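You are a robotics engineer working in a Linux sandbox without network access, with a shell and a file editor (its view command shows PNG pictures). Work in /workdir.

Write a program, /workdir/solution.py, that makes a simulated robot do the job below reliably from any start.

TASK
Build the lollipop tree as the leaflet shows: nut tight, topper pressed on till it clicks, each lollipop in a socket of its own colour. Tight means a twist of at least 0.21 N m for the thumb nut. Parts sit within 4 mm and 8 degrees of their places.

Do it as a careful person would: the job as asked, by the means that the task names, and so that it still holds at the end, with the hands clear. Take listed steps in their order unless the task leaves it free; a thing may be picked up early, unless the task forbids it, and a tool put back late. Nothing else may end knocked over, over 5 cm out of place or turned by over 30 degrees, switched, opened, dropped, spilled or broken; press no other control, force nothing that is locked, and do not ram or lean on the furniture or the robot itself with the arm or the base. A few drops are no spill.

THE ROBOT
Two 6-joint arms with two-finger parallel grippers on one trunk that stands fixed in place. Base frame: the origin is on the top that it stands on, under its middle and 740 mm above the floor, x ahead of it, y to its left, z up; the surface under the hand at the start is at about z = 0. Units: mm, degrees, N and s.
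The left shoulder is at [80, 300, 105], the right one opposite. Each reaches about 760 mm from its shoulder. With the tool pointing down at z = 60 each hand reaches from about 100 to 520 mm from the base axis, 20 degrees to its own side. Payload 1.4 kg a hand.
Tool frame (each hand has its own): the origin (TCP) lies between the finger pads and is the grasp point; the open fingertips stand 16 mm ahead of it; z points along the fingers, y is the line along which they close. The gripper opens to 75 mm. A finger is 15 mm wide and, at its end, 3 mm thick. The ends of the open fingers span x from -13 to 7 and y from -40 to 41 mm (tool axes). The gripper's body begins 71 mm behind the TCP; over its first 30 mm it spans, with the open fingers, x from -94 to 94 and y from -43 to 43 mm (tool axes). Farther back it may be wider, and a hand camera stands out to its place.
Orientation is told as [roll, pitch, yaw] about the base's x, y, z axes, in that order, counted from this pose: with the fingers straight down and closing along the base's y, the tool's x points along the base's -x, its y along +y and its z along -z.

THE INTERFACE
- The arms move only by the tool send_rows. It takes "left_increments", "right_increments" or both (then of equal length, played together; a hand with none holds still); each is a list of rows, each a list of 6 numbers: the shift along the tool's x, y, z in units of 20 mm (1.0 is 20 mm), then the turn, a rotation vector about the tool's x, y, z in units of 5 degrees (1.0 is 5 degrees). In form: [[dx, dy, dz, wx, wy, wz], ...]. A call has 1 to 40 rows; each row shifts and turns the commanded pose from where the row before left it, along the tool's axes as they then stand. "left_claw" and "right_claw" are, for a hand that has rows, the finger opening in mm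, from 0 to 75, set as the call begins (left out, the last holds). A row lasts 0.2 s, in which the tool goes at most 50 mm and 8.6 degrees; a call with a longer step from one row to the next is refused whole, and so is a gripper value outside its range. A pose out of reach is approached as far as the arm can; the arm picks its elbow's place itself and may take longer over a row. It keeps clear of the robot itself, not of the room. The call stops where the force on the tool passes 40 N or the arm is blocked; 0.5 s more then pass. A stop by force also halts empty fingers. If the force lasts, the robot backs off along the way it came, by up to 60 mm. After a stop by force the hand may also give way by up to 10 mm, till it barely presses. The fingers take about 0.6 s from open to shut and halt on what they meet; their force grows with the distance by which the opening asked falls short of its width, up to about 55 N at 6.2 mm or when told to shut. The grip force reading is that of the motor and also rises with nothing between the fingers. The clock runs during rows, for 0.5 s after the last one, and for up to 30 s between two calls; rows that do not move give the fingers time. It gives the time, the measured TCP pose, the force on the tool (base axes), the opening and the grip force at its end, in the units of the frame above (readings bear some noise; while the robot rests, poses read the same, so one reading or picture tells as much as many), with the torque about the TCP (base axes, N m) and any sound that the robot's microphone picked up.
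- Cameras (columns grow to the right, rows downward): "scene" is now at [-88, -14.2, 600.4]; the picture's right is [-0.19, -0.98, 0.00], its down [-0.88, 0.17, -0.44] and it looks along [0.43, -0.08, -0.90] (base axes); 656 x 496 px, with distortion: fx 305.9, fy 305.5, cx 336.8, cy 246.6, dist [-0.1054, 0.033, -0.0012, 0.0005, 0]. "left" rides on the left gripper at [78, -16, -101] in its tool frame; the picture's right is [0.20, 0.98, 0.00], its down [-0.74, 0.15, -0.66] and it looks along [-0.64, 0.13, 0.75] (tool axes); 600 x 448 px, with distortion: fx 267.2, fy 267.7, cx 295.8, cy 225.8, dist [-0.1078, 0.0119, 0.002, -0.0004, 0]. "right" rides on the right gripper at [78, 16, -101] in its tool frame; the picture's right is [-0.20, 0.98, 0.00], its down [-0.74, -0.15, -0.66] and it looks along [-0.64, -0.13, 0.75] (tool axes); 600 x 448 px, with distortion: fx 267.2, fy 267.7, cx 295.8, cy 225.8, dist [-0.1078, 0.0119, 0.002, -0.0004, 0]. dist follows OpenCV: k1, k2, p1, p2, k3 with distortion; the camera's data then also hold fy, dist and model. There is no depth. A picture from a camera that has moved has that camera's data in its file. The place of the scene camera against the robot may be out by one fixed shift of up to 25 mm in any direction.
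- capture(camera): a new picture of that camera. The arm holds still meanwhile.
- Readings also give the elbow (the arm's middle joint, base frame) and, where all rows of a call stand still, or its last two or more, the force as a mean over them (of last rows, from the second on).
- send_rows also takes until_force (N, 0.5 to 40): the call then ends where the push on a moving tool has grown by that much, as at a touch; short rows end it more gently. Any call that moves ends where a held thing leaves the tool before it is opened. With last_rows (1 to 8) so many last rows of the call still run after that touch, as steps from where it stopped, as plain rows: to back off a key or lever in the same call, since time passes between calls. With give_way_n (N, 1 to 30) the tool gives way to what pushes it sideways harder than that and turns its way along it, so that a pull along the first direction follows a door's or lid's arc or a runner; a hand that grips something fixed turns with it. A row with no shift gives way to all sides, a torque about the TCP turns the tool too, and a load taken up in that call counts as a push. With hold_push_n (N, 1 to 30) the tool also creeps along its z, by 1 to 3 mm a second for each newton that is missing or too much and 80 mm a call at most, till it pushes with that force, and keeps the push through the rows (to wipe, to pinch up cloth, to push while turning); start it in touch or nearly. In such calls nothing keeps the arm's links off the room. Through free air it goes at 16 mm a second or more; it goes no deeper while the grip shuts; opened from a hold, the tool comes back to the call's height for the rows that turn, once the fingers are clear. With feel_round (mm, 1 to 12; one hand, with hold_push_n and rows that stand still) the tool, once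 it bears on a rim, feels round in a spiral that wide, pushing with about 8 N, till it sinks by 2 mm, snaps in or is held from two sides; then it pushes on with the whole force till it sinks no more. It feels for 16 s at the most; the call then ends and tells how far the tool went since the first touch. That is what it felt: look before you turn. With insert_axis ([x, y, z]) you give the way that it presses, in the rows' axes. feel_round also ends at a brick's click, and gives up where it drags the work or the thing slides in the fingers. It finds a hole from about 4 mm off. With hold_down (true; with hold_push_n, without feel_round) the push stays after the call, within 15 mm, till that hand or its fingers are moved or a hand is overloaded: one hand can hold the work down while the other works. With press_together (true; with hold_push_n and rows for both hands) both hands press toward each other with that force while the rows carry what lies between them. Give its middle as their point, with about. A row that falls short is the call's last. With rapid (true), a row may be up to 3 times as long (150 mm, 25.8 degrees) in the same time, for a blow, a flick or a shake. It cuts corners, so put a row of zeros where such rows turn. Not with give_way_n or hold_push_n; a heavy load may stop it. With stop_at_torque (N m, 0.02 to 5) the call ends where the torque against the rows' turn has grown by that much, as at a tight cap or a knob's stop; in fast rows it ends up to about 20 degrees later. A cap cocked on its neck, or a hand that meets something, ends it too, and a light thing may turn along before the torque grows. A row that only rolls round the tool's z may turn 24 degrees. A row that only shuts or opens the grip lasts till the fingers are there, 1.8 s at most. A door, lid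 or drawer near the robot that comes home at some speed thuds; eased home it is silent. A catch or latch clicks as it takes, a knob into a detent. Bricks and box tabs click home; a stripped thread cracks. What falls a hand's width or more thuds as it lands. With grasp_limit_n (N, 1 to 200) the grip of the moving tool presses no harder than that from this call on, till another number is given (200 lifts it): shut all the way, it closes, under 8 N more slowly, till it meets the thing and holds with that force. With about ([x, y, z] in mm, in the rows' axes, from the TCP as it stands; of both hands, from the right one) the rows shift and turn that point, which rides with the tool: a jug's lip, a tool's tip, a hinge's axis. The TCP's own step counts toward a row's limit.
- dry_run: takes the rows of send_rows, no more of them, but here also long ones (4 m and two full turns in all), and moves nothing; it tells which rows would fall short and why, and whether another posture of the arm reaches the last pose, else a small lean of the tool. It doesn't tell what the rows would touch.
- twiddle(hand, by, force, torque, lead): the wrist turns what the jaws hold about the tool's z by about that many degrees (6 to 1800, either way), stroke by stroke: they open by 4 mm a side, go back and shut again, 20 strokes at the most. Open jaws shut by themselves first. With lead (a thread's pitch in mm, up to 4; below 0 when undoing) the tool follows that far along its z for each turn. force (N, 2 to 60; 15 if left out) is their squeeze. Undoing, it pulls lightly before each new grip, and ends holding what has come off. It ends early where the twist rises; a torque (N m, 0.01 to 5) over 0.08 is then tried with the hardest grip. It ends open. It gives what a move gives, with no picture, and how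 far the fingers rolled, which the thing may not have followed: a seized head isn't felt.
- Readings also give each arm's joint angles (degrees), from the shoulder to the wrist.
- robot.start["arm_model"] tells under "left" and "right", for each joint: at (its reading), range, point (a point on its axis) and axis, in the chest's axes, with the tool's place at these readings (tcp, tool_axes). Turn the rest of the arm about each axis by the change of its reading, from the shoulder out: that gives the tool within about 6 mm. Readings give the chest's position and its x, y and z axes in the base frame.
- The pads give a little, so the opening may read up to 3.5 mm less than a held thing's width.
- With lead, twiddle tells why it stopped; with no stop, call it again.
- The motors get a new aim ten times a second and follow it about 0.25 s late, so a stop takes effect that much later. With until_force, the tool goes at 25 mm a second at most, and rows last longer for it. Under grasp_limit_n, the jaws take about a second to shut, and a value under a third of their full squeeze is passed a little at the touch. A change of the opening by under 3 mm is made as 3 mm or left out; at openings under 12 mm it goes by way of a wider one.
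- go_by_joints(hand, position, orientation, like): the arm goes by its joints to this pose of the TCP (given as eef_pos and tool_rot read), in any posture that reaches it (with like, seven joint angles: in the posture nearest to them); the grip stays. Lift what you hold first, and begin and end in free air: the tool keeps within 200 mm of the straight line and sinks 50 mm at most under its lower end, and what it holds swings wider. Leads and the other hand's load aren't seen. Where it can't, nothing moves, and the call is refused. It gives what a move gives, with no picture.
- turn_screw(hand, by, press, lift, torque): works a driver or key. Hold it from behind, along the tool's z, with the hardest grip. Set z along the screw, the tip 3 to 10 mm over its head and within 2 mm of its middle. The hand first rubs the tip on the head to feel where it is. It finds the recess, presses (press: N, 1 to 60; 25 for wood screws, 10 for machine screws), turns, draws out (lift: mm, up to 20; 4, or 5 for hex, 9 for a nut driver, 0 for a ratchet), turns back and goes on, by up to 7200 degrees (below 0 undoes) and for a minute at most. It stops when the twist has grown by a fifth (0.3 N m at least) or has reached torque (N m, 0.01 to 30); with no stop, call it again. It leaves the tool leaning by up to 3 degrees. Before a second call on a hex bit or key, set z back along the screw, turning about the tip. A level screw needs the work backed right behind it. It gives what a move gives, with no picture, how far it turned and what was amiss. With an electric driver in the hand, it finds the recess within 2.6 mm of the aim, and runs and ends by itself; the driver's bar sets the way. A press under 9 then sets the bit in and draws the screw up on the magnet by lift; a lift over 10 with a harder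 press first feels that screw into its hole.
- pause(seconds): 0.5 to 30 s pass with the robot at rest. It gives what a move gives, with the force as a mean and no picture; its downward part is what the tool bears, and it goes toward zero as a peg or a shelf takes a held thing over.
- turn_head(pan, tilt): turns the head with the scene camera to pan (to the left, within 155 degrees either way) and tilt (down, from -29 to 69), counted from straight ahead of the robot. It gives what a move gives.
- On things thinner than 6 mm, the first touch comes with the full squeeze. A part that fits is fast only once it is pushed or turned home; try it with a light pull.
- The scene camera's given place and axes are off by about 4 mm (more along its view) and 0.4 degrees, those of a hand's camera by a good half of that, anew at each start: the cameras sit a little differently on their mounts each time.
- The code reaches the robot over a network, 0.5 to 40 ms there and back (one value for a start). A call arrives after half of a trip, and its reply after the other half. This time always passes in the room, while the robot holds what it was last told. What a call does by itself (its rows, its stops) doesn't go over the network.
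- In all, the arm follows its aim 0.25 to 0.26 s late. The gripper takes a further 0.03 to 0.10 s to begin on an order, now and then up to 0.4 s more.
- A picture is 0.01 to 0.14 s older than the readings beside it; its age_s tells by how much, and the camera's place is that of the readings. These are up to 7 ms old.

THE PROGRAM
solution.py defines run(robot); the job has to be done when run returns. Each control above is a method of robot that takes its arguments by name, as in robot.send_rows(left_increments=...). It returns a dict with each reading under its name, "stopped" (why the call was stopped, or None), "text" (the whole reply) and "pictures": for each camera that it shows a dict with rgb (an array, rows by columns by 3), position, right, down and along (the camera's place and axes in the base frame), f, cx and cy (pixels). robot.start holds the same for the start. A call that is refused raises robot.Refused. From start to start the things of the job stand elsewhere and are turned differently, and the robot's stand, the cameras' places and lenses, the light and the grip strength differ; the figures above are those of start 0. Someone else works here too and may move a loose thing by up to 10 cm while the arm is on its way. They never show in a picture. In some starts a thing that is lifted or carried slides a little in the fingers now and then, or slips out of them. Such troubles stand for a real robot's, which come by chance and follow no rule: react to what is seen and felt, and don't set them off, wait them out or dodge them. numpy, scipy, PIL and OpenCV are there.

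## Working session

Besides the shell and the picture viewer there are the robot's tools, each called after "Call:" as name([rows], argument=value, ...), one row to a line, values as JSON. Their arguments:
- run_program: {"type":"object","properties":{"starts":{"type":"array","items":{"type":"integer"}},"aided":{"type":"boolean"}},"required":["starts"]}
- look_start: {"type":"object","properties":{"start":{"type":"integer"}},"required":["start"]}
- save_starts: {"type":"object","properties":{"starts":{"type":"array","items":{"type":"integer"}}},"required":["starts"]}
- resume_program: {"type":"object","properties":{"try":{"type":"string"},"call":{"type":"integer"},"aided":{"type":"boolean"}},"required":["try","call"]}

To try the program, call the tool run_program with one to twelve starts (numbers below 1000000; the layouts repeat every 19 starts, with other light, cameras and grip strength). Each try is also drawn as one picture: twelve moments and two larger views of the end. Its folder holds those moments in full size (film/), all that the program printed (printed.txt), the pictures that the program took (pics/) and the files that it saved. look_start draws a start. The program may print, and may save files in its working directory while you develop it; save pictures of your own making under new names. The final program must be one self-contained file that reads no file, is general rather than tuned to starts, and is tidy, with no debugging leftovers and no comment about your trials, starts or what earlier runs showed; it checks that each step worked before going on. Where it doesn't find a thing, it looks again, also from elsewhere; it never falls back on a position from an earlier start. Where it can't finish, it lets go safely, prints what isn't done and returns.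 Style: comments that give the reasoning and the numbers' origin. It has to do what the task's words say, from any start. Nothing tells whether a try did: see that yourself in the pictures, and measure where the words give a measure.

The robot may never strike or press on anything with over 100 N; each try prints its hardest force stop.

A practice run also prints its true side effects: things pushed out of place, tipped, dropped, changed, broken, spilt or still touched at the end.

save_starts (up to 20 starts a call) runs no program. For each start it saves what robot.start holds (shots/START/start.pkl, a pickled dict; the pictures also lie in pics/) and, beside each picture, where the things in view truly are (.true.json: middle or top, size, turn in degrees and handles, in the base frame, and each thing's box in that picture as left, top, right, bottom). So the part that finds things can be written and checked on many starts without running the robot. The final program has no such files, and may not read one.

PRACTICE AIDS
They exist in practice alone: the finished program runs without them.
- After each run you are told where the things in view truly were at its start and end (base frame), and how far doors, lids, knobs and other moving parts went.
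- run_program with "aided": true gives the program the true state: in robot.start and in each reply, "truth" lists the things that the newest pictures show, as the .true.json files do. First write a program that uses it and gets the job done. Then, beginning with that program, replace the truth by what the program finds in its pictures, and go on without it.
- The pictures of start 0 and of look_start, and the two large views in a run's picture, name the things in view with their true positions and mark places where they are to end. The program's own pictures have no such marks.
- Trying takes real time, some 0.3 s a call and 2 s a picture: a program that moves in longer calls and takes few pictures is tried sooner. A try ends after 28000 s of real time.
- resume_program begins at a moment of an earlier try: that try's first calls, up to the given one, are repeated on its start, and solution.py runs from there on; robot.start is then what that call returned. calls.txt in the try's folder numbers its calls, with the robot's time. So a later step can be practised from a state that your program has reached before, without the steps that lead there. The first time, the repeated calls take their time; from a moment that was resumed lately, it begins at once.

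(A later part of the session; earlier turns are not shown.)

```bash
cd /workdir; ls; wc -l src/*; ls dev; cat dev/build.sh; ls runs | tail -20
```

```text
dev
pics
runs
shots
solution.py
src
start0
    11 src/00_head.py
   189 src/10_geometry.py
   151 src/20_shapes.py
   303 src/30_arm.py
   114 src/40_camera.py
    83 src/50_parts.py
   159 src/60_fitting.py
   338 src/65_finding.py
   138 src/68_calibration.py
   212 src/70_workplace.py
   128 src/75_planning.py
   250 src/80_handling.py
   350 src/85_building.py
   143 src/90_job.py
  2569 total
build.sh
calls.py
det.py
dims.py
e1.py
e2.py
e3.py
e4.py
e5.py
e6.py
e7.py
e8.py
e9.py
exp_survey.py
full.py
hook.py
lib.py
mock.py
mont.py
old
sub.py
#!/bin/bash
# build.sh [dev files...]
cd /workdir; cat src/*.py > solution.py; for f in "$@"; do cat dev/$f >> solution.py; done; python -c "import ast;ast.parse(open('solution.py').read())" && wc -l solution.py
023_start15
023_start16
023_start17
023_start18
024_start0
025_start0
026_start0
027_start0
028_start0
029_start0
030_start1
030_start10
030_start2
030_start3
030_start4
030_start5
030_start6
030_start7
030_start8
030_start9
```

```bash
cd /workdir; cat src/00_head.py src/10_geometry.py src/20_shapes.py src/30_arm.py
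```

```text
"""Builds the lollipop tree."""

from itertools import combinations, product

import cv2
import numpy as np
from scipy import ndimage
from scipy.sparse import csr_matrix
from scipy.spatial.transform import Rotation

cv2.setNumThreads(1)


# ----------------------------------------------------------------------------------------------
# Geometry
# ----------------------------------------------------------------------------------------------

X, Y, Z = np.eye(3)


def unit(v):
    v = np.asarray(v, float)
    return v / np.maximum(np.linalg.norm(v, axis=-1, keepdims=True), 1e-12)


def norm(v):
    return np.linalg.norm(v, axis=-1)


def angle(a, b):
    return np.degrees(np.arccos(np.clip(np.sum(unit(a) * unit(b), -1), -1, 1)))


def heading(degrees):
    """Level unit vectors at these angles from the base's x."""
    a = np.radians(degrees)
    return np.stack([np.cos(a), np.sin(a), np.zeros_like(a)], -1)


def bearing(v):
    return np.degrees(np.arctan2(v[..., 1], v[..., 0]))


def square_to(axis):
    """Two unit vectors that make a right-handed frame with this axis."""
    u = unit(np.cross(Y if abs(axis[1]) < 0.9 else Z, axis))
    return u, np.cross(axis, u)


def turn(axis, degrees):
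    """Poses (4 x 4) that turn about axis 0, 1 or 2; an array of angles gives an array of poses."""
    a = np.radians(np.asarray(degrees, float))
    i, j = (axis + 1) % 3, (axis + 2) % 3
    T = np.zeros(a.shape + (4, 4))
    T[..., axis, axis] = T[..., 3, 3] = 1
    T[..., i, i] = T[..., j, j] = np.cos(a)
    T[..., j, i] = np.sin(a)
    T[..., i, j] = -T[..., j, i]
    return T


def shift(p):
    p = np.asarray(p, float)
    T = np.broadcast_to(np.eye(4), p.shape[:-1] + (4, 4)).copy()
    T[..., :3, 3] = p
    return T


def frame(origin, z, x_like):
    """Poses with this origin and z, whose x lies as near to x_like as it can."""
    z = unit(z)
    y = unit(np.cross(z, x_like))
    origin, y, z = np.broadcast_arrays(np.asarray(origin, float), y, z)
    T = shift(origin)
    T[..., :3, :3] = np.stack([np.cross(y, z), y, z], -1)
    return T


def inverse(T):
    out = T.copy()
    out[..., :3, :3] = np.swapaxes(T[..., :3, :3], -1, -2)
    out[..., :3, 3] = -np.einsum("...ji,...j->...i", T[..., :3, :3], T[..., :3, 3])
    return out


def carry(T, points):
    """Points (n x 3) given in the frames T, in the frame that T is given in."""
    return np.asarray(points, float) @ np.swapaxes(T[..., :3, :3], -1, -2) + T[..., None, :3, 3]


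def pose_of(step):
    """A shift (mm) and a rotation vector (degrees) as a pose."""
    T = shift(step[:3])
    T[:3, :3] = Rotation.from_rotvec(step[3:], degrees=True).as_matrix()
    return T


def mounted_about(T, step):
    """A pose shifted along the base's axes and turned about them, through its own origin."""
    return shift(T[:3, 3]) @ pose_of(step) @ shift(-T[:3, 3]) @ T


def step_of(T):
    return np.r_[T[:3, 3], Rotation.from_matrix(T[:3, :3]).as_rotvec(degrees=True)]


def between(A, B, mm=10.0, degrees=4.0):
    """Poses on the straight way from A (left out) to B, no farther apart than told."""
    step = step_of(inverse(A) @ B)
    n = max(1, int(np.ceil(max(norm(step[:3]) / mm, norm(step[3:]) / degrees))))
    return np.array([A @ pose_of(step * (i + 1) / n) for i in range(n)])


def least_squares(residuals, x, steps=8):
    """Gauss-Newton with numerical slopes; gives the solution and its covariance."""
    x = np.array(x, float)
    for _ in range(steps):
        r = residuals(x)
        J = np.stack([(residuals(x + d) - r) / 1e-3 for d in np.eye(len(x)) * 1e-3], 1)
        covariance = np.linalg.inv(J.T @ J + 1e-9 * np.eye(len(x)))
        change = covariance @ (J.T @ r)
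        x -= change
        if np.abs(change).max() < 3e-3:
            break
    return x, covariance


# ----------------------------------------------------------------------------------------------
# Kinematics
# ----------------------------------------------------------------------------------------------

# The six joints in right-handed angles: base yaw, shoulder, elbow, wrist pitch, wrist swing, roll.
# Axes, offsets and ranges are those of robot.start["arm_model"]; side is +1 left, -1 right.
JOINT_AXES = (2, 1, 1, 1, 0, 2)
LINKS = ((20, 0, 105), (0, 0, 264), (-60, 0, 245), (0, 0, 74.1), (0, 0, 0), (44, 0, 166.3))
JOINT_LOW = np.array([-148.0, -88, 15, -88, -88, -118])  # with the elbow at 14 the arm is straight
JOINT_HIGH = np.array([148.0, 118, 175, 88, 88, 118])
TOOL_DOWN = np.diag([-1.0, 1, -1, 1])

# Weight (N) at the middle of each link from the upper arm on, as usual for an arm of this size.
# Under it the gears bend (degrees per N m) and take up their play (degrees) unseen by the motors;
# both were fitted to hand camera pictures over the whole workspace.
LINK_WEIGHTS = (0, 14, 10, 4.4, 3.9, 6.9)
GEAR_BEND = np.array([0, 0.04, 0.08, 0.18, 0.2, 0])
GEAR_PLAY = np.array([0, 0, 0, 0.13, 0.13, 0.08])
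YAW_PLAY = 0.1


def arm_foot(side):
    return np.array([60.0, 300 * side, 0])


def chain(q, side):
    """The frames of the six joints and of the tool, for any array of joint angles."""
    q = np.asarray(q, float)
    T, frames = shift(arm_foot(side)), []
    for k, (axis, link) in enumerate(zip(JOINT_AXES, LINKS)):
        T = T @ turn(axis, q[..., k])
        frames.append(T)
        T = T @ shift(link)
    return frames + [T]


def forward(q, side):
    return chain(q, side)[-1]


def backward(T, side):
    """Joint angles (elbow up) for any array of tool poses; where the arm is too short, it is stretched toward them."""
    wrist = (T @ shift(-np.array(LINKS[5])))[..., :3, 3] - arm_foot(side)
    yaw = bearing(wrist)
    M = turn(2, -yaw) @ T
    lean = np.degrees(np.arctan2(M[..., 0, 2], M[..., 2, 2])) % 360
    swing = -np.degrees(np.arcsin(np.clip(M[..., 1, 2], -1, 1)))
    roll = bearing((turn(0, -swing) @ turn(1, -lean) @ M)[..., :3, 0])
    out = norm(wrist[..., :2]) - LINKS[0][0] - LINKS[3][2] * np.sin(np.radians(lean))
    up = wrist[..., 2] - LINKS[0][2] - LINKS[3][2] * np.cos(np.radians(lean))
    upper, fore = LINKS[1][2], norm(LINKS[2])
    bend = np.arccos(np.clip((out**2 + up**2 - upper**2 - fore**2) / (2 * upper * fore), -1, 1))
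    shoulder = np.degrees(np.arctan2(out, up) - np.arctan2(fore * np.sin(bend), upper + fore * np.cos(bend)))
    elbow = np.degrees(bend + np.arctan2(-LINKS[2][0], LINKS[2][2]))
    return np.stack([yaw, shoulder, elbow, lean - shoulder - elbow, swing, roll], -1)


def sag(q, side):
    """How far the links hang off the motors' angles under their own weight."""
    frames = chain(q, side)
    places = [F[..., :3, 3] for F in frames]
    middles = [(a + b) / 2 for a, b in zip(places[:5], places[1:6])]
    middles.append((frames[5] @ shift([5, 0, 80]))[..., :3, 3])
    torque = np.stack([
        sum(np.sum(np.cross(middles[k] - places[j], -Z) * frames[j][..., :3, axis], -1) * LINK_WEIGHTS[k]
            for k in range(j, 6)) for j, axis in enumerate(JOINT_AXES)], -1) / 1000
    return GEAR_BEND * torque + GEAR_PLAY * np.tanh(torque / 0.03)


def read_pose(reply, name):
    """The tool's pose as the motors tell it."""
    roll, pitch, yaw = reply[name + "_tool_rot"]
    return shift(reply[name + "_eef_pos"]) @ turn(2, yaw) @ turn(1, pitch) @ turn(0, roll) @ TOOL_DOWN


# ----------------------------------------------------------------------------------------------
# Shapes, for keeping clear of things and for knowing them in pictures
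# ----------------------------------------------------------------------------------------------

class Solid:
    """A box with rounded upright edges (radius) and a rounded skin (skin), given by its middle.

    That one form covers blocks, rods and balls, and with a radius that grows by flare toward its
    top, cones. corners are points whose hull is the shape.
    """

    def __init__(self, pose, half, radius, skin, colour, corners=None, flare=0.0):
        self.pose, self.half, self.radius, self.skin = pose, np.array(half, float), radius, skin
        self.colour, self.corners, self.flare = colour, corners, flare
        self.extent = self.half + skin + (radius + abs(flare)) * (X + Y)

    def distance(self, points):
        """From points in the thing's frame; below zero inside."""
        local = (points - self.pose[:3, 3]) @ self.pose[:3, :3]
        x, y, z = np.moveaxis(np.abs(local) - self.half, -1, 0)
        out = np.hypot(np.maximum(x, 0), np.maximum(y, 0)) + np.minimum(np.maximum(x, y), 0) - self.radius
        if self.flare:
            out = out - self.flare * np.clip(local[..., 2] / self.half[2], -1, 1)
        return np.hypot(np.maximum(out, 0), np.maximum(z, 0)) + np.minimum(np.maximum(out, z), 0) - self.skin


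def ring(radius, z, n=48):
    return heading(np.arange(n) * 360 / n) * radius + Z * z


def ball(middle, radius, colour=None):
    return Solid(shift(middle), (0, 0, 0), 0, radius, colour)


def rod(a, b, radius, colour=None, radius_b=None):
    """A cylinder from a to b, or with radius_b a cone."""
    a, b = np.array(a, float), np.array(b, float)
    radius_b, half = radius_b or radius, norm(b - a) / 2
    pose = frame((a + b) / 2, b - a, square_to(unit(b - a))[0])
    corners = carry(pose, np.r_[ring(radius, -half), ring(radius_b, half)])
    return Solid(pose, (0, 0, half), (radius + radius_b) / 2, 0, colour, corners, (radius_b - radius) / 2)


def block(pose, size, colour=None):
    half = np.array(size) / 2
    return Solid(pose, half, 0, 0, colour, carry(pose, half * list(product((-1, 1), repeat=3))))


class Thing:
    """Solids that move together. kind says what it is; pose is None while its place isn't known."""

    def __init__(self, kind, solids, pose=None, colour=None, name=None):
        self.kind, self.solids, self.pose, self.colour, self.name = kind, solids, pose, colour, name or kind

    @property
    def place(self):
        return self.pose[:3, 3]

    @property
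    def axis(self):
        return self.pose[:3, 2]

    def at(self, pose):
        return Thing(self.kind, self.solids, pose, self.colour, self.name)

    def distance(self, points):
        local = (points - self.place) @ self.pose[:3, :3]
        return np.min([solid.distance(local) for solid in self.solids], 0)

    def bounds(self):
        poses = self.pose @ np.array([solid.pose for solid in self.solids])
        reach = np.einsum("nij,nj->ni", np.abs(poses[:, :3, :3]), [solid.extent for solid in self.solids])
        return (poses[:, :3, 3] - reach).min(0), (poses[:, :3, 3] + reach).max(0)


class Obstacles:
    """Things to keep clear of."""

    FAR = 25.0  # gaps wider than this aren't told apart

    def __init__(self, things):
        self.things = [(thing, *thing.bounds()) for thing in things]

    def gap(self, middles, radii):
        """The least gap to any thing, for each of n sets of balls (n x m x 3)."""
        least = np.full(len(middles), self.FAR)
        if not len(middles):
            return least
        reach = np.broadcast_to(radii, middles.shape[:2])
        low = (middles - reach[..., None]).min(0) - self.FAR
        high = (middles + reach[..., None]).max(0) + self.FAR
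        for thing, a, b in self.things:
            columns = np.flatnonzero(((low < b) & (high > a)).all(1))
            if len(columns):
                p, r = middles[:, columns], reach[:, columns]
                near = np.nonzero(np.maximum(a - p, p - b).max(-1) < r + self.FAR)
                np.minimum.at(least, near[0], thing.distance(p[near]) - r[near])
        return least

    def hide(self, eyes, point):
        """For each eye, whether something stands between it and the point."""
        way = np.r_[np.arange(0.01, 0.4, 0.015), np.arange(0.4, 0.95, 0.04)]
        return self.gap(point + (eyes - point)[:, None] * way[:, None], 0.0) < 2


# The hand in its tool frame, traced from pictures of it. A finger is a wedge: at each z it reaches
# from the x given here to x = 6.5, with this thickness.
FINGER = ((15.5, -5, 2.5), (8, -9.5, 4.5), (0, -15, 6), (-9, -21, 8), (-20, -31, 11), (-33, -42, 16),
          (-48, -66, 21), (-62, -94, 24))


def hand_balls(opening, side):
    """Balls (x, y, z, radius) that cover the hand, the camera first."""
    balls = [(76, -16 * side, -100, 17)] + [(x, -0.15 * x * side, -110, 10) for x in (0, 25, 50)]  # camera, bracket
    for z, x, thick in FINGER:
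        r = thick / 2
        row = np.linspace(x + r, 6.5 - r, 2 + int((6.5 - x) / max(7, 1.4 * thick)))
        balls += [(x, s * (opening / 2 + r), min(z, 15.5 - r), r) for x in row for s in (-1, 1)]
    balls += [(x, y, -82, 14) for x in np.linspace(-82, -6, 6) for y in (-29, 29)]  # the body's sides
    balls += [(x, 0, -82, 14) for x in (-57, -32, -6)]
    balls += [(-87, y, z, 10) for y in np.linspace(-34, 34, 6) for z in (-68, -83)]  # its back
    balls += [(-44, 0, z, 31) for z in (-112, -140, -170)]  # motors
    return np.array(balls, float)


# Balls on the links, by the joint frame that they ride in: upper arm, elbow and forearm, wrist.
LINK_BALLS = ((1, [(0, 0, 150, 48), (0, 0, 205, 50), (0, 0, 264, 56)]),
              (2, [(-60, 0, z, 42) for z in (25, 80, 135, 190, 245)]),
              (3, [(0, 0, 30, 42), (0, 0, 74, 42)]))


def arm_balls(q, side, hand):
    """Middles (n x m x 3) and radii of the balls on the links and of these balls on the tool."""
    frames = chain(q, side)
    groups = [(frames[k], np.array(balls, float)) for k, balls in LINK_BALLS] + [(frames[6], hand)]
    return (np.concatenate([carry(F, balls[:, :3]) for F, balls in groups], -2),
            np.concatenate([balls[:, 3] for _, balls in groups]))


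def trunk(feet, pad):
    """The mast with the head, and each arm's plate and first joint.

    The controller keeps the hands about 12 mm off their hulls; pad allows for that.
    """
    mast = [rod(0 * Z, 50 * Z, 53 + pad / 2), rod(50 * Z, 90 * Z, 38 + pad / 2), rod(50 * Z, 560 * Z, 22 + pad),
            ball((-40, 0, 590), 100)]
    pedestal = [block(np.eye(4), np.array([74, length, 2 * height]) + 2 * pad) for length, height in ((202, 10), (140, 35))]
    pedestal.append(rod(0 * Z, 140 * Z, 58 + pad))
    return [Thing("trunk", mast, np.eye(4))] + [Thing("trunk", pedestal, shift(foot)) for foot in feet]


# ----------------------------------------------------------------------------------------------
# Moving an arm
# ----------------------------------------------------------------------------------------------

class Trouble(Exception):
    """A step can't go on as it is."""


# About how far the hand goes (mm) for one degree of each joint.
LEVERS = np.array([8.0, 8, 7, 4.5, 3.5, 2.2])
# N m for each radian by which a joint is kept from its aim, as its readings show when it presses.
STIFFNESS = np.array([80.0, 80, 80, 10, 10, 10])


def spare(q, caution=1.0):
    """Degrees left before the nearest joint limit; -99 where there is no such posture.

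    The elbow and the swing stay further from their ends, and the wrist 90 mm off the base's axis:
    near those, two joints do the same, and the controller might pick another posture than the one meant.
    """
    left = np.minimum(q - JOINT_LOW, JOINT_HIGH - q) - caution * np.array([0, 0, 11, 0, 10, 0])
    out = chain(q * [0, 1, 1, 1, 1, 1], 1)[4][..., 0, 3] - arm_foot(1)[0]
    return np.where(out > 90, left.min(-1), -99.0)


BARRED = "the controller keeps the arm from going there"


class Arm:
    """One arm. Poses are true ones; joint angles q are those that the motors read."""

    def __init__(self, robot, name):
        self.robot, self.name, self.side = robot, name, 1 if name == "left" else -1
        self.forget()
        self.yaw_way = 0.0
        self.load, self.width = None, 0.0  # the thing held, posed in the tool frame, and its width between the pads
        self.way_back = None  # while the hand is in a tight place: the pose and opening with which it came in
        self.q = backward(read_pose(robot.start, name), self.side)
        self.note(robot.start)
        self.aim = self.read

    def correct(self, errors):
        """Takes the truth less what is given: for the joints, the camera's pose, the foot's place and lean."""
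        self.zeros, self.mount = errors[:6], errors[6:12]
        self.stand = shift(arm_foot(self.side)) @ pose_of(np.r_[errors[12:], 0]) @ shift(-arm_foot(self.side))
        self.foot = arm_foot(self.side) + errors[12:15] * [1, 1, 0]

    def forget(self):
        self.correct(np.zeros(17))
        self.doubt = 0.07  # error per mm of reach: 4 degrees, until the errors are known

    def note(self, reply):
        self.reply, self.read = reply, read_pose(reply, self.name)
        q = backward(self.read, self.side)
        if abs(q[0] - self.q[0]) > 0.2:
            self.yaw_way = np.sign(q[0] - self.q[0])
        self.q, self.opening = q, reply[self.name + "_opening"]
        self.force, self.torque = (np.array(reply[self.name + key]) for key in ("_wrist_force", "_wrist_torque"))

    def hang(self, q):
        """What sag and the base joint's play add to the read angles."""
        return sag(q, self.side) - [YAW_PLAY * self.yaw_way, 0, 0, 0, 0, 0]

    def tool(self, q):
        return self.stand @ forward(q + self.zeros + self.hang(q), self.side)

    @property
    def pose(self):
        return self.tool(self.q)

    @property
    def held(self):
        """The held thing, posed in the base frame."""
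        return self.load.at(self.pose @ self.load.pose)

    def joints(self, poses):
        q = backward(inverse(self.stand) @ poses, self.side) - self.zeros
        return q - self.hang(q)

    def balls(self, q, hand):
        middles, radii = arm_balls(q + self.zeros + self.hang(q), self.side, hand)
        return carry(self.stand, middles), radii + self.doubt * norm(middles - self.foot)

    def as_seen(self):
        middles, radii = self.balls(self.q, hand_balls(self.opening, self.side))
        return Thing("arm", list(map(ball, middles, radii)), np.eye(4), name=self.name)

    def as_thing(self, q=None):
        """The arm in a few balls, with room to spare."""
        middles, radii = self.balls(self.q if q is None else q, hand_balls(self.opening, self.side))
        kept = []
        for middle, radius in zip(middles, np.maximum(radii, 25)):
            if all(norm(middle - other) > 25 for other, _ in kept):
                kept.append((middle, radius + 22))  # the controller halts an arm that far from the other
        return Thing("arm", [ball(*one) for one in kept], np.eye(4))

    def play(self, aims, claw=None):
        """Sends the commanded pose through these aims; tells why it was stopped, if it was."""
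        for first in range(0, len(aims), 40):
            part = np.array(aims[first:first + 40])
            steps = inverse(np.concatenate([self.aim[None], part[:-1]])) @ part
            call = {self.name + "_increments": [(step_of(s) / [20, 20, 20, 5, 5, 5]).tolist() for s in steps]}
            if claw is not None:
                call[self.name + "_claw"] = float(np.clip(claw, 0, 75))
            try:
                self.note(self.robot.send_rows(**call))
            except self.robot.Refused as refusal:
                raise Trouble(f"a move was refused: {refusal}")
            stopped = self.reply["stopped"] or (BARRED if "out of reach" in self.reply["text"] else None)
            self.aim = self.read if stopped else part[-1]  # after a stop the robot sets the commanded pose itself
            # The pads give 3.5 mm at the most.
            if self.load and (self.opening < self.width - 6 or "left the tool" in (stopped or "")):
                lost, self.load = self.load, None
                raise Trouble(f"the {lost.name} slipped out of the fingers")
            if stopped:
                return stopped
        return None

    def claw(self, opening):
        return self.play([self.aim] * 2, opening)

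    def sweep(self, stations, speed=1.0):
        """Goes through these joint angles, easing in and out at each so that no corner is cut."""
        aims, a = [], backward(self.aim, self.side)
        for b in stations:
            way = forward(a + (b - a) * np.linspace(0, 1, 101)[:, None], self.side)
            turned = np.degrees(norm(Rotation.from_matrix((inverse(way[:-1]) @ way[1:])[:, :3, :3]).as_rotvec()))
            # Full speed is 40 mm or 7.5 degrees a row, safely under the limits of 50 and 8.6.
            rows = np.r_[0, np.cumsum(np.maximum(norm(np.diff(way[:, :3, 3], axis=0)) / 40, turned / 7.5) + 1e-6)]
            n = int(np.ceil(rows[-1] / speed)) + 3
            pace = np.minimum(1, np.minimum(np.arange(n) + 1, n - np.arange(n)) / 4)
            share = np.interp(np.cumsum(pace) / pace.sum() * rows[-1], rows, np.linspace(0, 1, 101))
            aims += list(forward(a + (b - a) * share[:, None], self.side))
            a = b
        stopped = self.play(aims + aims[-1:])
        if norm((self.aim - self.read)[:3, 3]) > 10:  # in free air the tool rests within 5 mm of its aim
            self.aim = self.read
        return stopped

    def line(self, pose, mm=12.0, keep_lag=False):
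        """Goes straight to a pose. With keep_lag the aim stays as far ahead of the tool as it is."""
        q = self.joints(pose)
        goal = forward(q, self.side) @ (inverse(self.read) @ self.aim if keep_lag else np.eye(4))
        aims = between(self.aim, goal, mm, mm / 3)
        if spare(np.concatenate([[q], backward(aims, self.side)]), 0.1).min() < -2:
            raise Trouble("a straight move leaves the arm's reach")
        stopped = self.play([*aims, goal])
        if stopped is BARRED and norm(self.pose[:3, 3] - pose[:3, 3]) > 4:
            raise Trouble(BARRED)
        return None if stopped is BARRED else stopped

    def follow(self, poses):
        """Goes through poses that lie a row apart, as far as the joints' ranges allow."""
        aims = forward(np.clip(self.joints(np.array([*poses, poses[-1]])), JOINT_LOW, JOINT_HIGH), self.side)
        return self.play([*between(self.aim, aims[0], 6, 3), *aims[1:]])

    @property
    def presses(self):
        """Whether the hand presses on something. In free air the joints' friction reads as 6 N at the most."""
        return norm(self.force) > 8

    def settle(self, pose, point=(0, 0, 0), within=0.6):
        """Takes up the joints' lag, till this point of the tool reads as where the pose puts it.

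        That lag then stays in the commanded pose, so that moves from here start without it.
        Tells whether the hand got there without meeting something.
        """
        for tries_left in range(4, -1, -1):
            off = norm(carry(pose, [point]) - carry(self.pose, [point]))[0]
            there = off < within and norm(step_of(inverse(pose) @ self.pose)[3:]) < 1
            if there or not tries_left or self.presses or self.line(pose, 4, True):
                break
        if off > 2.5 and self.presses:
            return False
        self.aim = self.read
        return True

    def back_out(self):
        """Takes the hand straight back out of a tight place, opening it first if it holds nothing."""
        if self.way_back:
            (pose, opening), self.way_back = self.way_back, None
            if not self.load and self.opening < opening - 2:
                self.line(self.pose)  # it stops pressing, so that it doesn't jump as the fingers open
                self.claw(opening)
            self.line(pose, 8 if self.load else 12)

    def lead(self, q, force, points):
        """By how much each joint's aim has to lead to press with a force (N, base axes) at points.

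        The wrist is far softer than the arm, so an aim straight beyond the work would push askew.
        """
        torques = [np.sum(np.cross(points - F[..., :3, 3], force) * F[..., :3, axis], -1)
                   for F, axis in zip(chain(q, self.side), JOINT_AXES)]
        return np.degrees(np.stack(torques, -1) / 1000 / STIFFNESS)

    def press(self, rest, force, point):
        """Presses with a force at a point of the tool, over what it does with the aim rest."""
        q = backward(rest, self.side) + self.lead(self.q, force, carry(self.read, [point])[0])
        aim = forward(np.clip(q, JOINT_LOW, JOINT_HIGH), self.side)
        return self.play([*between(self.aim, aim, 8, 2), aim, aim])


class Space:
    """Where an arm, with this opening and this load, is clear of the table and of these things."""

    TABLE_BONUS = 3.0  # the table's height is known better than any thing's place

    def __init__(self, arm, things, opening=None, load=None):
        self.arm, self.obstacles = arm, Obstacles(things)
        self.hand = hand_balls(arm.opening if opening is None else opening, arm.side)
        if load is not None:
            self.hand = np.r_[self.hand, load_balls(load)]
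        self.rng, self.barred = np.random.default_rng(0), []

    def gap(self, q):
        if not len(q):
            return np.zeros(0)
        middles, radii = self.arm.balls(q, self.hand)
        table = (middles[..., 2] - radii).min(1) + self.TABLE_BONUS
        # The controller keeps the camera well off the own upper arm, and lets the fingers come nearer.
        own = norm(middles[:, 10::4, None] - middles[:, None, :3]) - radii[..., 10::4, None] - radii[..., None, :3]
        own = np.minimum(own.min((1, 2)) + 15, own[:, 0].min(1) - 26)
        return np.min([self.obstacles.gap(middles, radii), table, own], 0)

    def way_gap(self, ways, wanted=True):
        """The least gap along each way (any array of lists of poses); -99 where the arm can't follow it.

        Near a joint's limit, less of the gap is counted: there the tool can't be steered freely.
        """
        q = self.arm.joints(ways)
        left = spare(q).min(-1)
        gap, good = np.full(left.shape, -99.0), (left > 1.5) & wanted
        for step in np.moveaxis(q, -2, 0):
            gap[good] = np.minimum(np.where(gap[good] > -99, gap[good], 3 * left[good]), self.gap(step[good]))
            good = good & (gap > -3)
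        return gap

    def route(self, goal, margin=14.0):
        """Stations from the present posture to the goal: straight, or by two random trees."""
        ends = np.array([np.clip(self.arm.q, JOINT_LOW, JOINT_HIGH), goal])
        end_gaps, end_spare = self.gap(ends), min(2.0, spare(ends).min() - 0.1)

        def free(a, b):
            q = a + (b - a) * np.linspace(0, 1, 2 + int(norm((b - a) * LEVERS) / 12))[:, None]
            # The ends may lie close to things; the margin grows from what they have.
            wanted = (end_gaps - 1 + 0.08 * norm((q[:, None] - ends) * LEVERS)).min(1)
            for place in self.barred:
                if norm((q - place) * LEVERS).min() < min(160, 0.8 * norm((ends - place) * LEVERS).min()):
                    return False
            return (spare(q) >= end_spare).all() and (self.gap(q) >= np.minimum(margin, wanted)).all()

        if free(*ends):
            return [goal]
        trees = [[[ends[0]]], [[ends[1]]]]
        for attempt in range(900):
            own, other = trees[attempt % 2], trees[1 - attempt % 2]
            toward = own[self.rng.integers(len(own))][-1] + self.rng.normal(size=6) / LEVERS * self.rng.choice([40, 100, 220])
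            toward[1] -= self.rng.uniform(0, 15)  # a raised shoulder is clear of most things
            branch = min(own, key=lambda path: norm((path[-1] - toward) * LEVERS))
            if not free(branch[-1], toward):
                continue
            own.append(branch + [toward])
            nearest = min(other, key=lambda path: norm((path[-1] - toward) * LEVERS))
            if free(toward, nearest[-1]):
                path = (own[-1] + nearest[::-1])[::1 if own is trees[0] else -1]
                stations, i = [], 0
                while i < len(path) - 1:
                    i = next(j for j in range(len(path) - 1, i, -1) if j == i + 1 or free(path[i], path[j]))
                    stations.append(path[i])
                return stations
        raise Trouble("no clear way for the arm")

    def go(self, goal):
        """Takes the arm to a posture. Where the controller bars the way, it goes back and round that place."""
        start, speed = self.arm.q, 0.6 if self.arm.load else 1.0  # the slower pace keeps a load from creeping
        for _ in range(3):
            stopped = self.arm.sweep(self.route(goal), speed)
            if stopped is not BARRED or norm((self.arm.q - goal) * LEVERS) < 40:
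                break
            place = self.arm.q
            self.arm.sweep(self.route(start), speed)
            self.barred.append(place)
        if stopped:
            raise Trouble(stopped if stopped is BARRED else "the arm met something on its way")


def load_balls(load):
    """Balls (in the tool frame) that cover a held thing."""
    balls = []
    for solid in load.solids:
        length, r = solid.half[2], solid.extent[0]
        if solid.skin:
            local = [(0, 0, 0, r)]
        elif r < 8:
            local = [(0, 0, z, r) for z in np.linspace(r - length, length - r, 2 + int(length / 4))]
        else:
            local = [(*p, 2) for z in np.linspace(2 - length, length - 2, 1 + int(length / 4))
                     for p in ring(r - 2, z, 6 + int(r / 2))] + [(0, 0, 2 - length, 2)]
        local = np.array(local, float)
        balls.append(np.c_[carry(load.pose @ solid.pose, local[:, :3]), local[:, 3]])
    return np.concatenate(balls)
```

```bash
cd /workdir; cat src/40_camera.py src/50_parts.py src/60_fitting.py
```

```text
# ----------------------------------------------------------------------------------------------
# Cameras
# ----------------------------------------------------------------------------------------------

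class Lens:
    """A camera's optics, with OpenCV's distortion. Points are in the camera's frame."""

    def __init__(self, picture):
        self.focus = np.array([picture["f"], picture["fy"]])
        self.middle = np.array([picture["cx"], picture["cy"]])
        self.dist = np.array(picture["dist"], float)
        self.size = np.array(picture["rgb"].shape[1::-1])

    def pixels(self, points):
        depth = points[..., 2]
        x, y = points[..., 0] / np.maximum(depth, 1e-3), points[..., 1] / np.maximum(depth, 1e-3)
        k1, k2, p1, p2, _ = self.dist
        rr = x * x + y * y
        radial = 1 + (k1 + k2 * np.minimum(rr, 3)) * np.minimum(rr, 3)  # the formula folds back outside the picture
        bent = np.stack([x * radial + 2 * p1 * x * y + p2 * (rr + 2 * x * x),
                         y * radial + p1 * (rr + 2 * y * y) + 2 * p2 * x * y], -1)
        return np.where((depth > 1)[..., None], np.clip(bent * self.focus + self.middle, -9e3, 9e3), -9e3)

    def rays(self, pixels):
        flat = ((np.asarray(pixels, float) - self.middle) / self.focus).reshape(-1, 1, 2)
        flat = cv2.undistortPointsIter(flat, np.eye(3), self.dist, None, None, (cv2.TERM_CRITERIA_COUNT, 20, 0))
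        return unit(np.c_[flat[:, 0], np.ones(len(flat))]).reshape(np.shape(pixels)[:-1] + (3,))


def sample(image, pixels, smooth=True):
    """The image's values at any array of pixels; zero outside it."""
    flat = pixels.reshape(-1, 2).astype(np.float32)
    padded = np.r_[flat, np.zeros((-len(flat) % 1024 or 1024, 2), np.float32)].reshape(-1, 1024, 2)
    values = cv2.remap(image, padded, None, cv2.INTER_LINEAR if smooth else cv2.INTER_NEAREST)
    return values.reshape((-1,) + image.shape[2:])[:len(flat)].reshape(pixels.shape[:-1] + image.shape[2:])


def unhidden(lens, mount, opening, pad):
    """The part of a hand camera's picture that the hand itself leaves free."""
    fingers = [[(x, s * (opening / 2 + y), z) for z, back, thick in rows for x in (back, 6.5) for y in (0, thick)]
               for s in (-1, 1) for rows in zip(FINGER, FINGER[1:])]
    body = [(x, y, z) for x in (-94, -40, 8) for y in np.linspace(-52, 52, 5) for z in (-58, -95)]
    hidden = np.zeros(lens.size[::-1], np.uint8)
    for piece in fingers + [body]:
        cv2.fillConvexPoly(hidden, cv2.convexHull(lens.pixels(carry(inverse(mount), piece)).round().astype(np.int32)), 1)
    return 1 - cv2.dilate(hidden, cv2.getStructuringElement(cv2.MORPH_ELLIPSE, (2 * pad + 1,) * 2))


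class View:
    """A picture and where its camera stood. Its owner is an arm or the head."""

    def __init__(self, picture, owner):
        self.rgb, self.lens, self.owner = picture["rgb"], Lens(picture), owner
        self.given = frame(picture["position"], picture["along"], picture["right"])
        self.on_hand = isinstance(owner, Arm)
        if self.on_hand:
            self.q, self.opening = owner.q + owner.hang(owner.q), owner.opening
            self.given = inverse(owner.read) @ self.given
        self.correct()

    def correct(self):
        """Places the camera by what is known of its errors by now."""
        self.pose = self.mount = mounted(self.given, self.owner.mount)
        self.free = np.ones(self.rgb.shape[:2], np.uint8)
        if self.on_hand:
            self.tool = self.owner.stand @ forward(self.q + self.owner.zeros, self.owner.side)
            self.pose = self.tool @ self.mount
            # 5 mm of unknown mount move the fingers' image by 14 px.
            self.free = unhidden(self.lens, self.mount, self.opening, 16 if self.owner.doubt else 3)
        self.free[:2] = self.free[-2:] = self.free[:, :2] = self.free[:, -2:] = 0

    @property
    def eye(self):
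        return self.pose[:3, 3]

    def pixels(self, points):
        return self.lens.pixels((points - self.eye) @ self.pose[:3, :3])

    def rays(self, pixels):
        return self.lens.rays(pixels) @ self.pose[:3, :3].T

    def scale(self, point):
        """Pixels to the millimetre at a point."""
        return self.lens.focus[0] / norm(point - self.eye)

    def sees(self, points):
        return sample(self.free, self.pixels(np.asarray(points, float)), False) > 0

    def colours(self, points):
        return sample(self.rgb, self.pixels(points)).astype(np.float32)


class Head:
    """The head with the scene camera."""

    name = "scene"

    def __init__(self, robot):
        self.robot, self.mount = robot, np.zeros(6)

    def look(self, pan):
        self.robot.turn_head(pan=float(pan), tilt=55)  # at this tilt the table's whole depth is in the picture
        return View(self.robot.capture(camera="scene")["pictures"]["scene"], self)


def snap(arm):
    arm.last_view = View(arm.robot.capture(camera=arm.name)["pictures"][arm.name], arm)
    return arm.last_view


def mounted(given, error):
    return shift(error[:3]) @ given @ pose_of(np.r_[0, 0, 0, error[3:]])


# ----------------------------------------------------------------------------------------------
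# The kit. Sizes (mm) were measured in calibrated pictures of the parts.
# ----------------------------------------------------------------------------------------------

STALKED, RINGS = ("lollipop", "topper"), ("short sleeve", "long sleeve", "nut")
HEIGHTS = {"base": 22, "short sleeve": 22, "large tier": 15.5, "long sleeve": 45.5, "small tier": 15.5, "nut": 13.5}
CHAMFER, SHOULDER, STUD_TOP = 112, 119.5, 150.5  # heights on the post
STACK_TOP = sum(HEIGHTS.values()) - HEIGHTS["nut"]
THREAD_TOP, PITCH = 128, 1.25  # over its thread the stud is plain, and the nut slides
TOPPER_DEPTH = 8.5  # how far it goes onto the stud
SOCKET_LENGTH, SOCKET_DEPTH = 25, 21
RACK_TOP = 25


def lollipop(colour):
    """Head, twist of the wrapper, stick. Its origin is the head's middle; z runs down the stick."""
    solids = [ball((0, 0, 0), 12.6, colour), rod(12 * Z, 22.3 * Z, 2.5, colour, 5.3), rod(22.3 * Z, 77.2 * Z, 1.9, "white")]
    return Thing("lollipop", solids, colour=colour, name=colour + " lollipop")


def topper():
    """Ball, stem and foot, with axes like a lollipop's."""
    solids = [ball((0, 0, 0), 19.5, "pink"), rod(19 * Z, 36 * Z, 4.8, "white"), rod(36 * Z, 41 * Z, 4.8, "white", 8),
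              rod(41 * Z, 52.3 * Z, 8, "white", 12.6)]
    return Thing("topper", solids, colour="pink")


def sleeve(kind):
    return Thing(kind, [rod(0 * Z, HEIGHTS[kind] * Z, 14, "red")], colour="red")


def nut():
    return Thing("nut", [rod(0 * Z, HEIGHTS["nut"] * Z, 15.9, "brass")], colour="brass")


def tier(kind):
    """Hub, disc and sockets, which lean out by 16 degrees. The hole's long side lies along x."""
    radius, colours = (82, ("red", "yellow") * 4) if kind == "large tier" else (52, ("green", "purple", "orange") * 2)
    solids = [rod(3.5 * Z, HEIGHTS[kind] * Z, 13.5), rod(0 * Z, 3.5 * Z, radius, "white")]
    for k, colour in enumerate(colours):
        place = turn(2, 360 * k / len(colours)) @ shift((radius - 12, 0, 3.5)) @ turn(1, 16)
        solids.append(rod(*carry(place, [0 * Z, SOCKET_LENGTH * Z]), 5.9, colour))
    return Thing(kind, solids, colour="white")


def base():
    """Disc, its rise, the post (which mirrors the disc, so has no outline), its chamfer and the stud."""
    chamfer = block(shift(Z * (CHAMFER + SHOULDER) / 2), (16, 10, SHOULDER - CHAMFER), "steel")
    chamfer.corners[chamfer.corners[:, 2] > CHAMFER + 1, 0] *= 9 / 16
    solids = [rod(0 * Z, 11 * Z, 74.6, "red"), rod(11 * Z, HEIGHTS["base"] * Z, 70, None, 14),
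              block(shift(Z * CHAMFER / 2), (16, 10, CHAMFER)), chamfer, rod(SHOULDER * Z, STUD_TOP * Z, 3.9)]
    return Thing("base", solids, colour="red")


def rack(length):
    return Thing("rack", [block(shift(RACK_TOP / 2 * Z), (length, 90, RACK_TOP), "pine")], colour="pine", name=f"{length} mm rack")


def leaflet():
    """The sheet, from its lower edge, and the wedge behind it."""
    solids = [block(turn(1, 22.4) @ shift((2, 0, 146)), (4, 420, 292), "white"), block(shift((90, 0, 60)), (80, 420, 120))]
    return Thing("leaflet", solids, colour="white")


def length_of(thing):
    """From the ball's middle to the other end."""
    return thing.solids[-1].pose[2, 3] + thing.solids[-1].half[2]


def middle_of(thing):
    """The middle of the solid by which it is taken."""
    return (thing.pose @ thing.solids[0].pose)[:3, 3]


def end_of(thing):
    """The middle of the end that goes into or onto its place."""
    return thing.place + thing.axis * (length_of(thing) if thing.kind in STALKED else 0)


def width_of(thing, part=0):
    return 2 * thing.solids[part].extent[0]


# ----------------------------------------------------------------------------------------------
# Laying a thing's shape over pictures
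# ----------------------------------------------------------------------------------------------

# Each colour as a stretch in the plane of log(red / green) and log(green / blue), from its look in
# glare to its look in shade, and half the stretch's width. Lights and cameras shift it by 0.06.
COLOURS = {"red": ((0.65, 0.02), (1.6, 0.3), 0.24), "orange": ((0.68, 0.7), (0.72, 1.6), 0.2),
           "yellow": ((0.15, 0.85), (0.2, 1.9), 0.2), "brass": ((0.26, 0.9), (0.42, 1.7), 0.24),
           "green": ((-0.45, 0.55), (-0.8, 1.05), 0.24), "purple": ((0.25, -0.35), (0.6, -0.9), 0.2),
           "pink": ((0.5, -0.24), (0.85, -0.26), 0.18), "wood": ((0.16, 0.18), (0.34, 0.42), 0.12),
           "white": ((0.0, 0.0), (0.06, 0.1), 0.17), "pine": ((0.26, 0.42), (0.45, 0.65), 0.13)}


def tint(rgb):
    logs = np.log(rgb.astype(np.float32) + 6)  # the 6 keeps the grain of dark pixels from counting as colour
    return logs[..., 0] - logs[..., 1], logs[..., 1] - logs[..., 2]


def likeness(tints, colour):
    """From 0 to 1, how well tints match a colour."""
    (a, b), (far_a, far_b), width = COLOURS[colour]
    a, b, da, db = tints[0] - a, tints[1] - b, far_a - a, far_b - b
    along = np.clip((a * da + b * db) / (da * da + db * db), 0, 1)
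    return np.clip(2 - 1.5 * np.hypot(a - along * da, b - along * db) / width, 0, 1)


def contrast(inside, outside, colour):
    """From 0 to 1, how much two colours look like the two sides of the edge of a thing of this colour."""
    if colour == "steel":  # it has any look but that of the red base behind it
        return contrast(outside, inside, "red")
    own = likeness(tint(inside), colour)
    if colour in ("white", "pine"):  # pale things differ from the table more in brightness than in tint
        channel = 2 if colour == "white" else 1
        return own * np.clip(np.log((inside[..., channel] + 6) / (outside[..., channel] + 6)) / 0.3, 0, 1)
    return np.clip(own - likeness(tint(outside), colour), 0, 1)


def outline(solid, eye, spacing):
    """Points on a solid's outline as seen from the eye, with outward directions; in the thing's frame."""
    middle = solid.pose[:3, 3]
    ahead, distance = unit(middle - eye), norm(middle - eye)
    across = np.array(square_to(ahead))
    if solid.corners is None:
        n = max(12, int(2 * np.pi * solid.skin / spacing))
        out, lean = ring(1, 0, n)[:, :2] @ across, solid.skin / distance
        return middle + solid.skin * (out * np.sqrt(1 - lean**2) - ahead * lean), out
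    rays = solid.corners - eye
    flat = rays @ across.T / np.maximum(rays @ ahead, 1)[:, None] * distance
    hull = cv2.convexHull(flat.astype(np.float32), returnPoints=False)[:, 0]
    hull = np.r_[hull, hull[0]]
    length = np.r_[0, np.cumsum(norm(np.diff(flat[hull], axis=0)))]
    n = int(np.clip(length[-1] / spacing, 12, 70))
    where = np.interp((np.arange(n) + 0.5) / n * length[-1], length, np.arange(len(hull)))
    a, b = solid.corners[hull[where.astype(int)]], solid.corners[hull[where.astype(int) + 1]]
    points = a + (b - a) * (where % 1)[:, None]
    out = unit(np.cross(b - a, points - eye))
    return points, out * np.sign(np.sum(out * (points - middle), 1))[:, None]


def hidden(points, view, things):
    """For each point, whether one of the things stands between it and the camera. Its own arm is in view.free."""
    steps, rays = np.r_[1.5:20:2.5, 20:70:5, 70:260:9], view.eye - points
    way = points[:, None] + unit(rays)[:, None] * np.minimum(steps, norm(rays)[:, None])[..., None]
    low, high, covered = way.min((0, 1)), way.max((0, 1)), np.zeros(len(points), bool)
    for thing in things:
        a, b = thing.bounds()
        if thing.name != view.owner.name and (a < high).all() and (b > low).all():
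            covered |= (thing.distance(way) < -0.2).any(1)
    return covered


class Edges:
    """A thing's outline in one view, and where the picture shows an edge near each point of it."""

    def __init__(self, thing, view, reach, others):
        self.view, eye = view, carry(inverse(thing.pose), [view.eye])[0]
        scale = view.scale(thing.place)
        pieces = [(k, *outline(solid, eye, max(1.5, 2.5 / scale))) for k, solid in enumerate(thing.solids) if solid.colour]
        solid = np.concatenate([np.full(len(points), k) for k, points, _ in pieces])
        points, out = (np.concatenate([piece[k] for piece in pieces]) for k in (1, 2))
        placed, beside = carry(thing.pose, points), carry(thing.pose, points + 0.5 * out)
        shown = view.sees(placed)
        if shown.any():
            shown[shown] = ~hidden(beside[shown], view, [thing, *others])
        self.solid, self.points = solid[shown], points[shown]
        pixels = view.pixels(placed[shown])
        tangent = unit(view.pixels(placed + np.cross(beside - placed, unit(placed - view.eye)))[shown] - pixels)
        self.normal = tangent[:, ::-1] * [1, -1]
        self.normal *= np.sign(np.sum(self.normal * (view.pixels(beside[shown]) - pixels), 1))[:, None]
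        self.pixels, self.strength = pixels, np.zeros(len(pixels))
        if len(pixels):
            self.search(thing, max(1.5, reach * scale), scale)

    def search(self, thing, reach, scale):
        """Colours are read every half pixel across the outline, and compared 2 px to either side."""
        n = int(np.ceil(2 * reach))
        offsets = np.arange(-n - 4, n + 5) / 2
        across = self.pixels[:, None] + self.normal[:, None] * offsets[:, None]
        rgb, free = sample(self.view.rgb, across).astype(np.float32), sample(self.view.free, across, False)
        inside, outside, score = rgb[:, :-8].copy(), rgb[:, 8:], np.zeros((len(rgb), 2 * n + 1))
        for k in np.unique(self.solid):
            solid, mine = thing.solids[k], self.solid == k
            if solid.corners is not None and solid.radius and solid.radius * scale < 2.5:
                inside[mine] = rgb[mine, 2:-6]  # a thin rod is narrower than that
            score[mine] = contrast(inside[mine], outside[mine], solid.colour)
        # The edge lies where the colour changes fastest from the inner one to the outer one.
        slope = np.sum((rgb[:, 3:-5] - rgb[:, 5:-3]) * unit(inside - outside), -1)
        score *= free[:, :-8] * free[:, 8:]
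        best = (score * np.sqrt(np.maximum(slope, 0)) / (1 + (offsets[4:-4] / reach) ** 2 / 2)).argmax(1)
        rows = np.arange(len(rgb))
        way = unit(inside[rows, best] - outside[rows, best])
        near = best[:, None] + np.arange(1, 8)
        drop = np.maximum(-np.diff(np.sum(rgb[rows[:, None], near] * way[:, None], -1)), 0) ** 2 + 1e-6
        found = np.sum(drop * (offsets[near[:, :-1]] + 0.25), 1) / drop.sum(1)
        self.pixels = self.pixels + self.normal * found[:, None]
        self.strength = score[rows, best] * np.clip(slope[rows, best] / 6, 0, 1)

    def misses(self, pose):
        return np.sum((self.view.pixels(carry(pose, self.points)) - self.pixels) * self.normal, 1)


class Fit:
    """The pose at which a thing's outline best meets the edges in some views.

    spread tells how far the present pose may be out: mm along and degrees about the given axes,
    through the thing's origin. share is, for each solid, the part of its visible outline that was
    found, and count the number of outline points that it rests on.
    """

    def __init__(self, thing, views, spread, reaches=(5, 2.5, 1.2), others=(), axes=np.eye(4)):
        about = shift(thing.place) @ frame(np.zeros(3), axes[:3, 2], axes[:3, 0])
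        rest, spread, x = inverse(about) @ thing.pose, np.array(spread, float), np.zeros(6)

        def posed(x):
            return about @ pose_of(x * spread) @ rest

        for reach in reaches:
            edges = [Edges(thing.at(posed(x)), view, reach, others) for view in views]

            def misses(x):
                pose = posed(x)
                return np.concatenate([np.zeros(0)] + [e.misses(pose) for e in edges])

            strength = np.concatenate([np.zeros(0)] + [e.strength for e in edges])
            # Neighbouring points share their errors, so a view counts as 25 of them at the most.
            weight = np.concatenate([np.zeros(0)] + [e.strength * min(1, 5 / np.sqrt(e.strength.sum() + 1)) for e in edges])
            wide = np.concatenate([np.zeros(0)] + [np.full(len(e.points), reach * e.view.scale(thing.place)) for e in edges])
            for narrowing in (0.6, 0.35, 0.2):
                tolerance = np.maximum(0.5, wide * narrowing)
                trust = weight / tolerance / np.sqrt(1 + (misses(x) / tolerance) ** 2)
                x, covariance = least_squares(lambda x: np.r_[trust * misses(x), x], x, 1)
        self.pose, self.doubt = posed(x), np.sqrt(np.diag(covariance)) * spread
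        solid = np.concatenate([np.zeros(0, int)] + [e.solid for e in edges])
        self.count = np.bincount(solid, minlength=len(thing.solids))
        met = (strength > 0.3) & (np.abs(misses(x)) < np.maximum(1.0, 0.6 * wide))
        self.share = np.bincount(solid, met, len(thing.solids)) / np.maximum(self.count, 1)
        self.quality, self.edges = met.sum() / max(len(met), 1), edges
```

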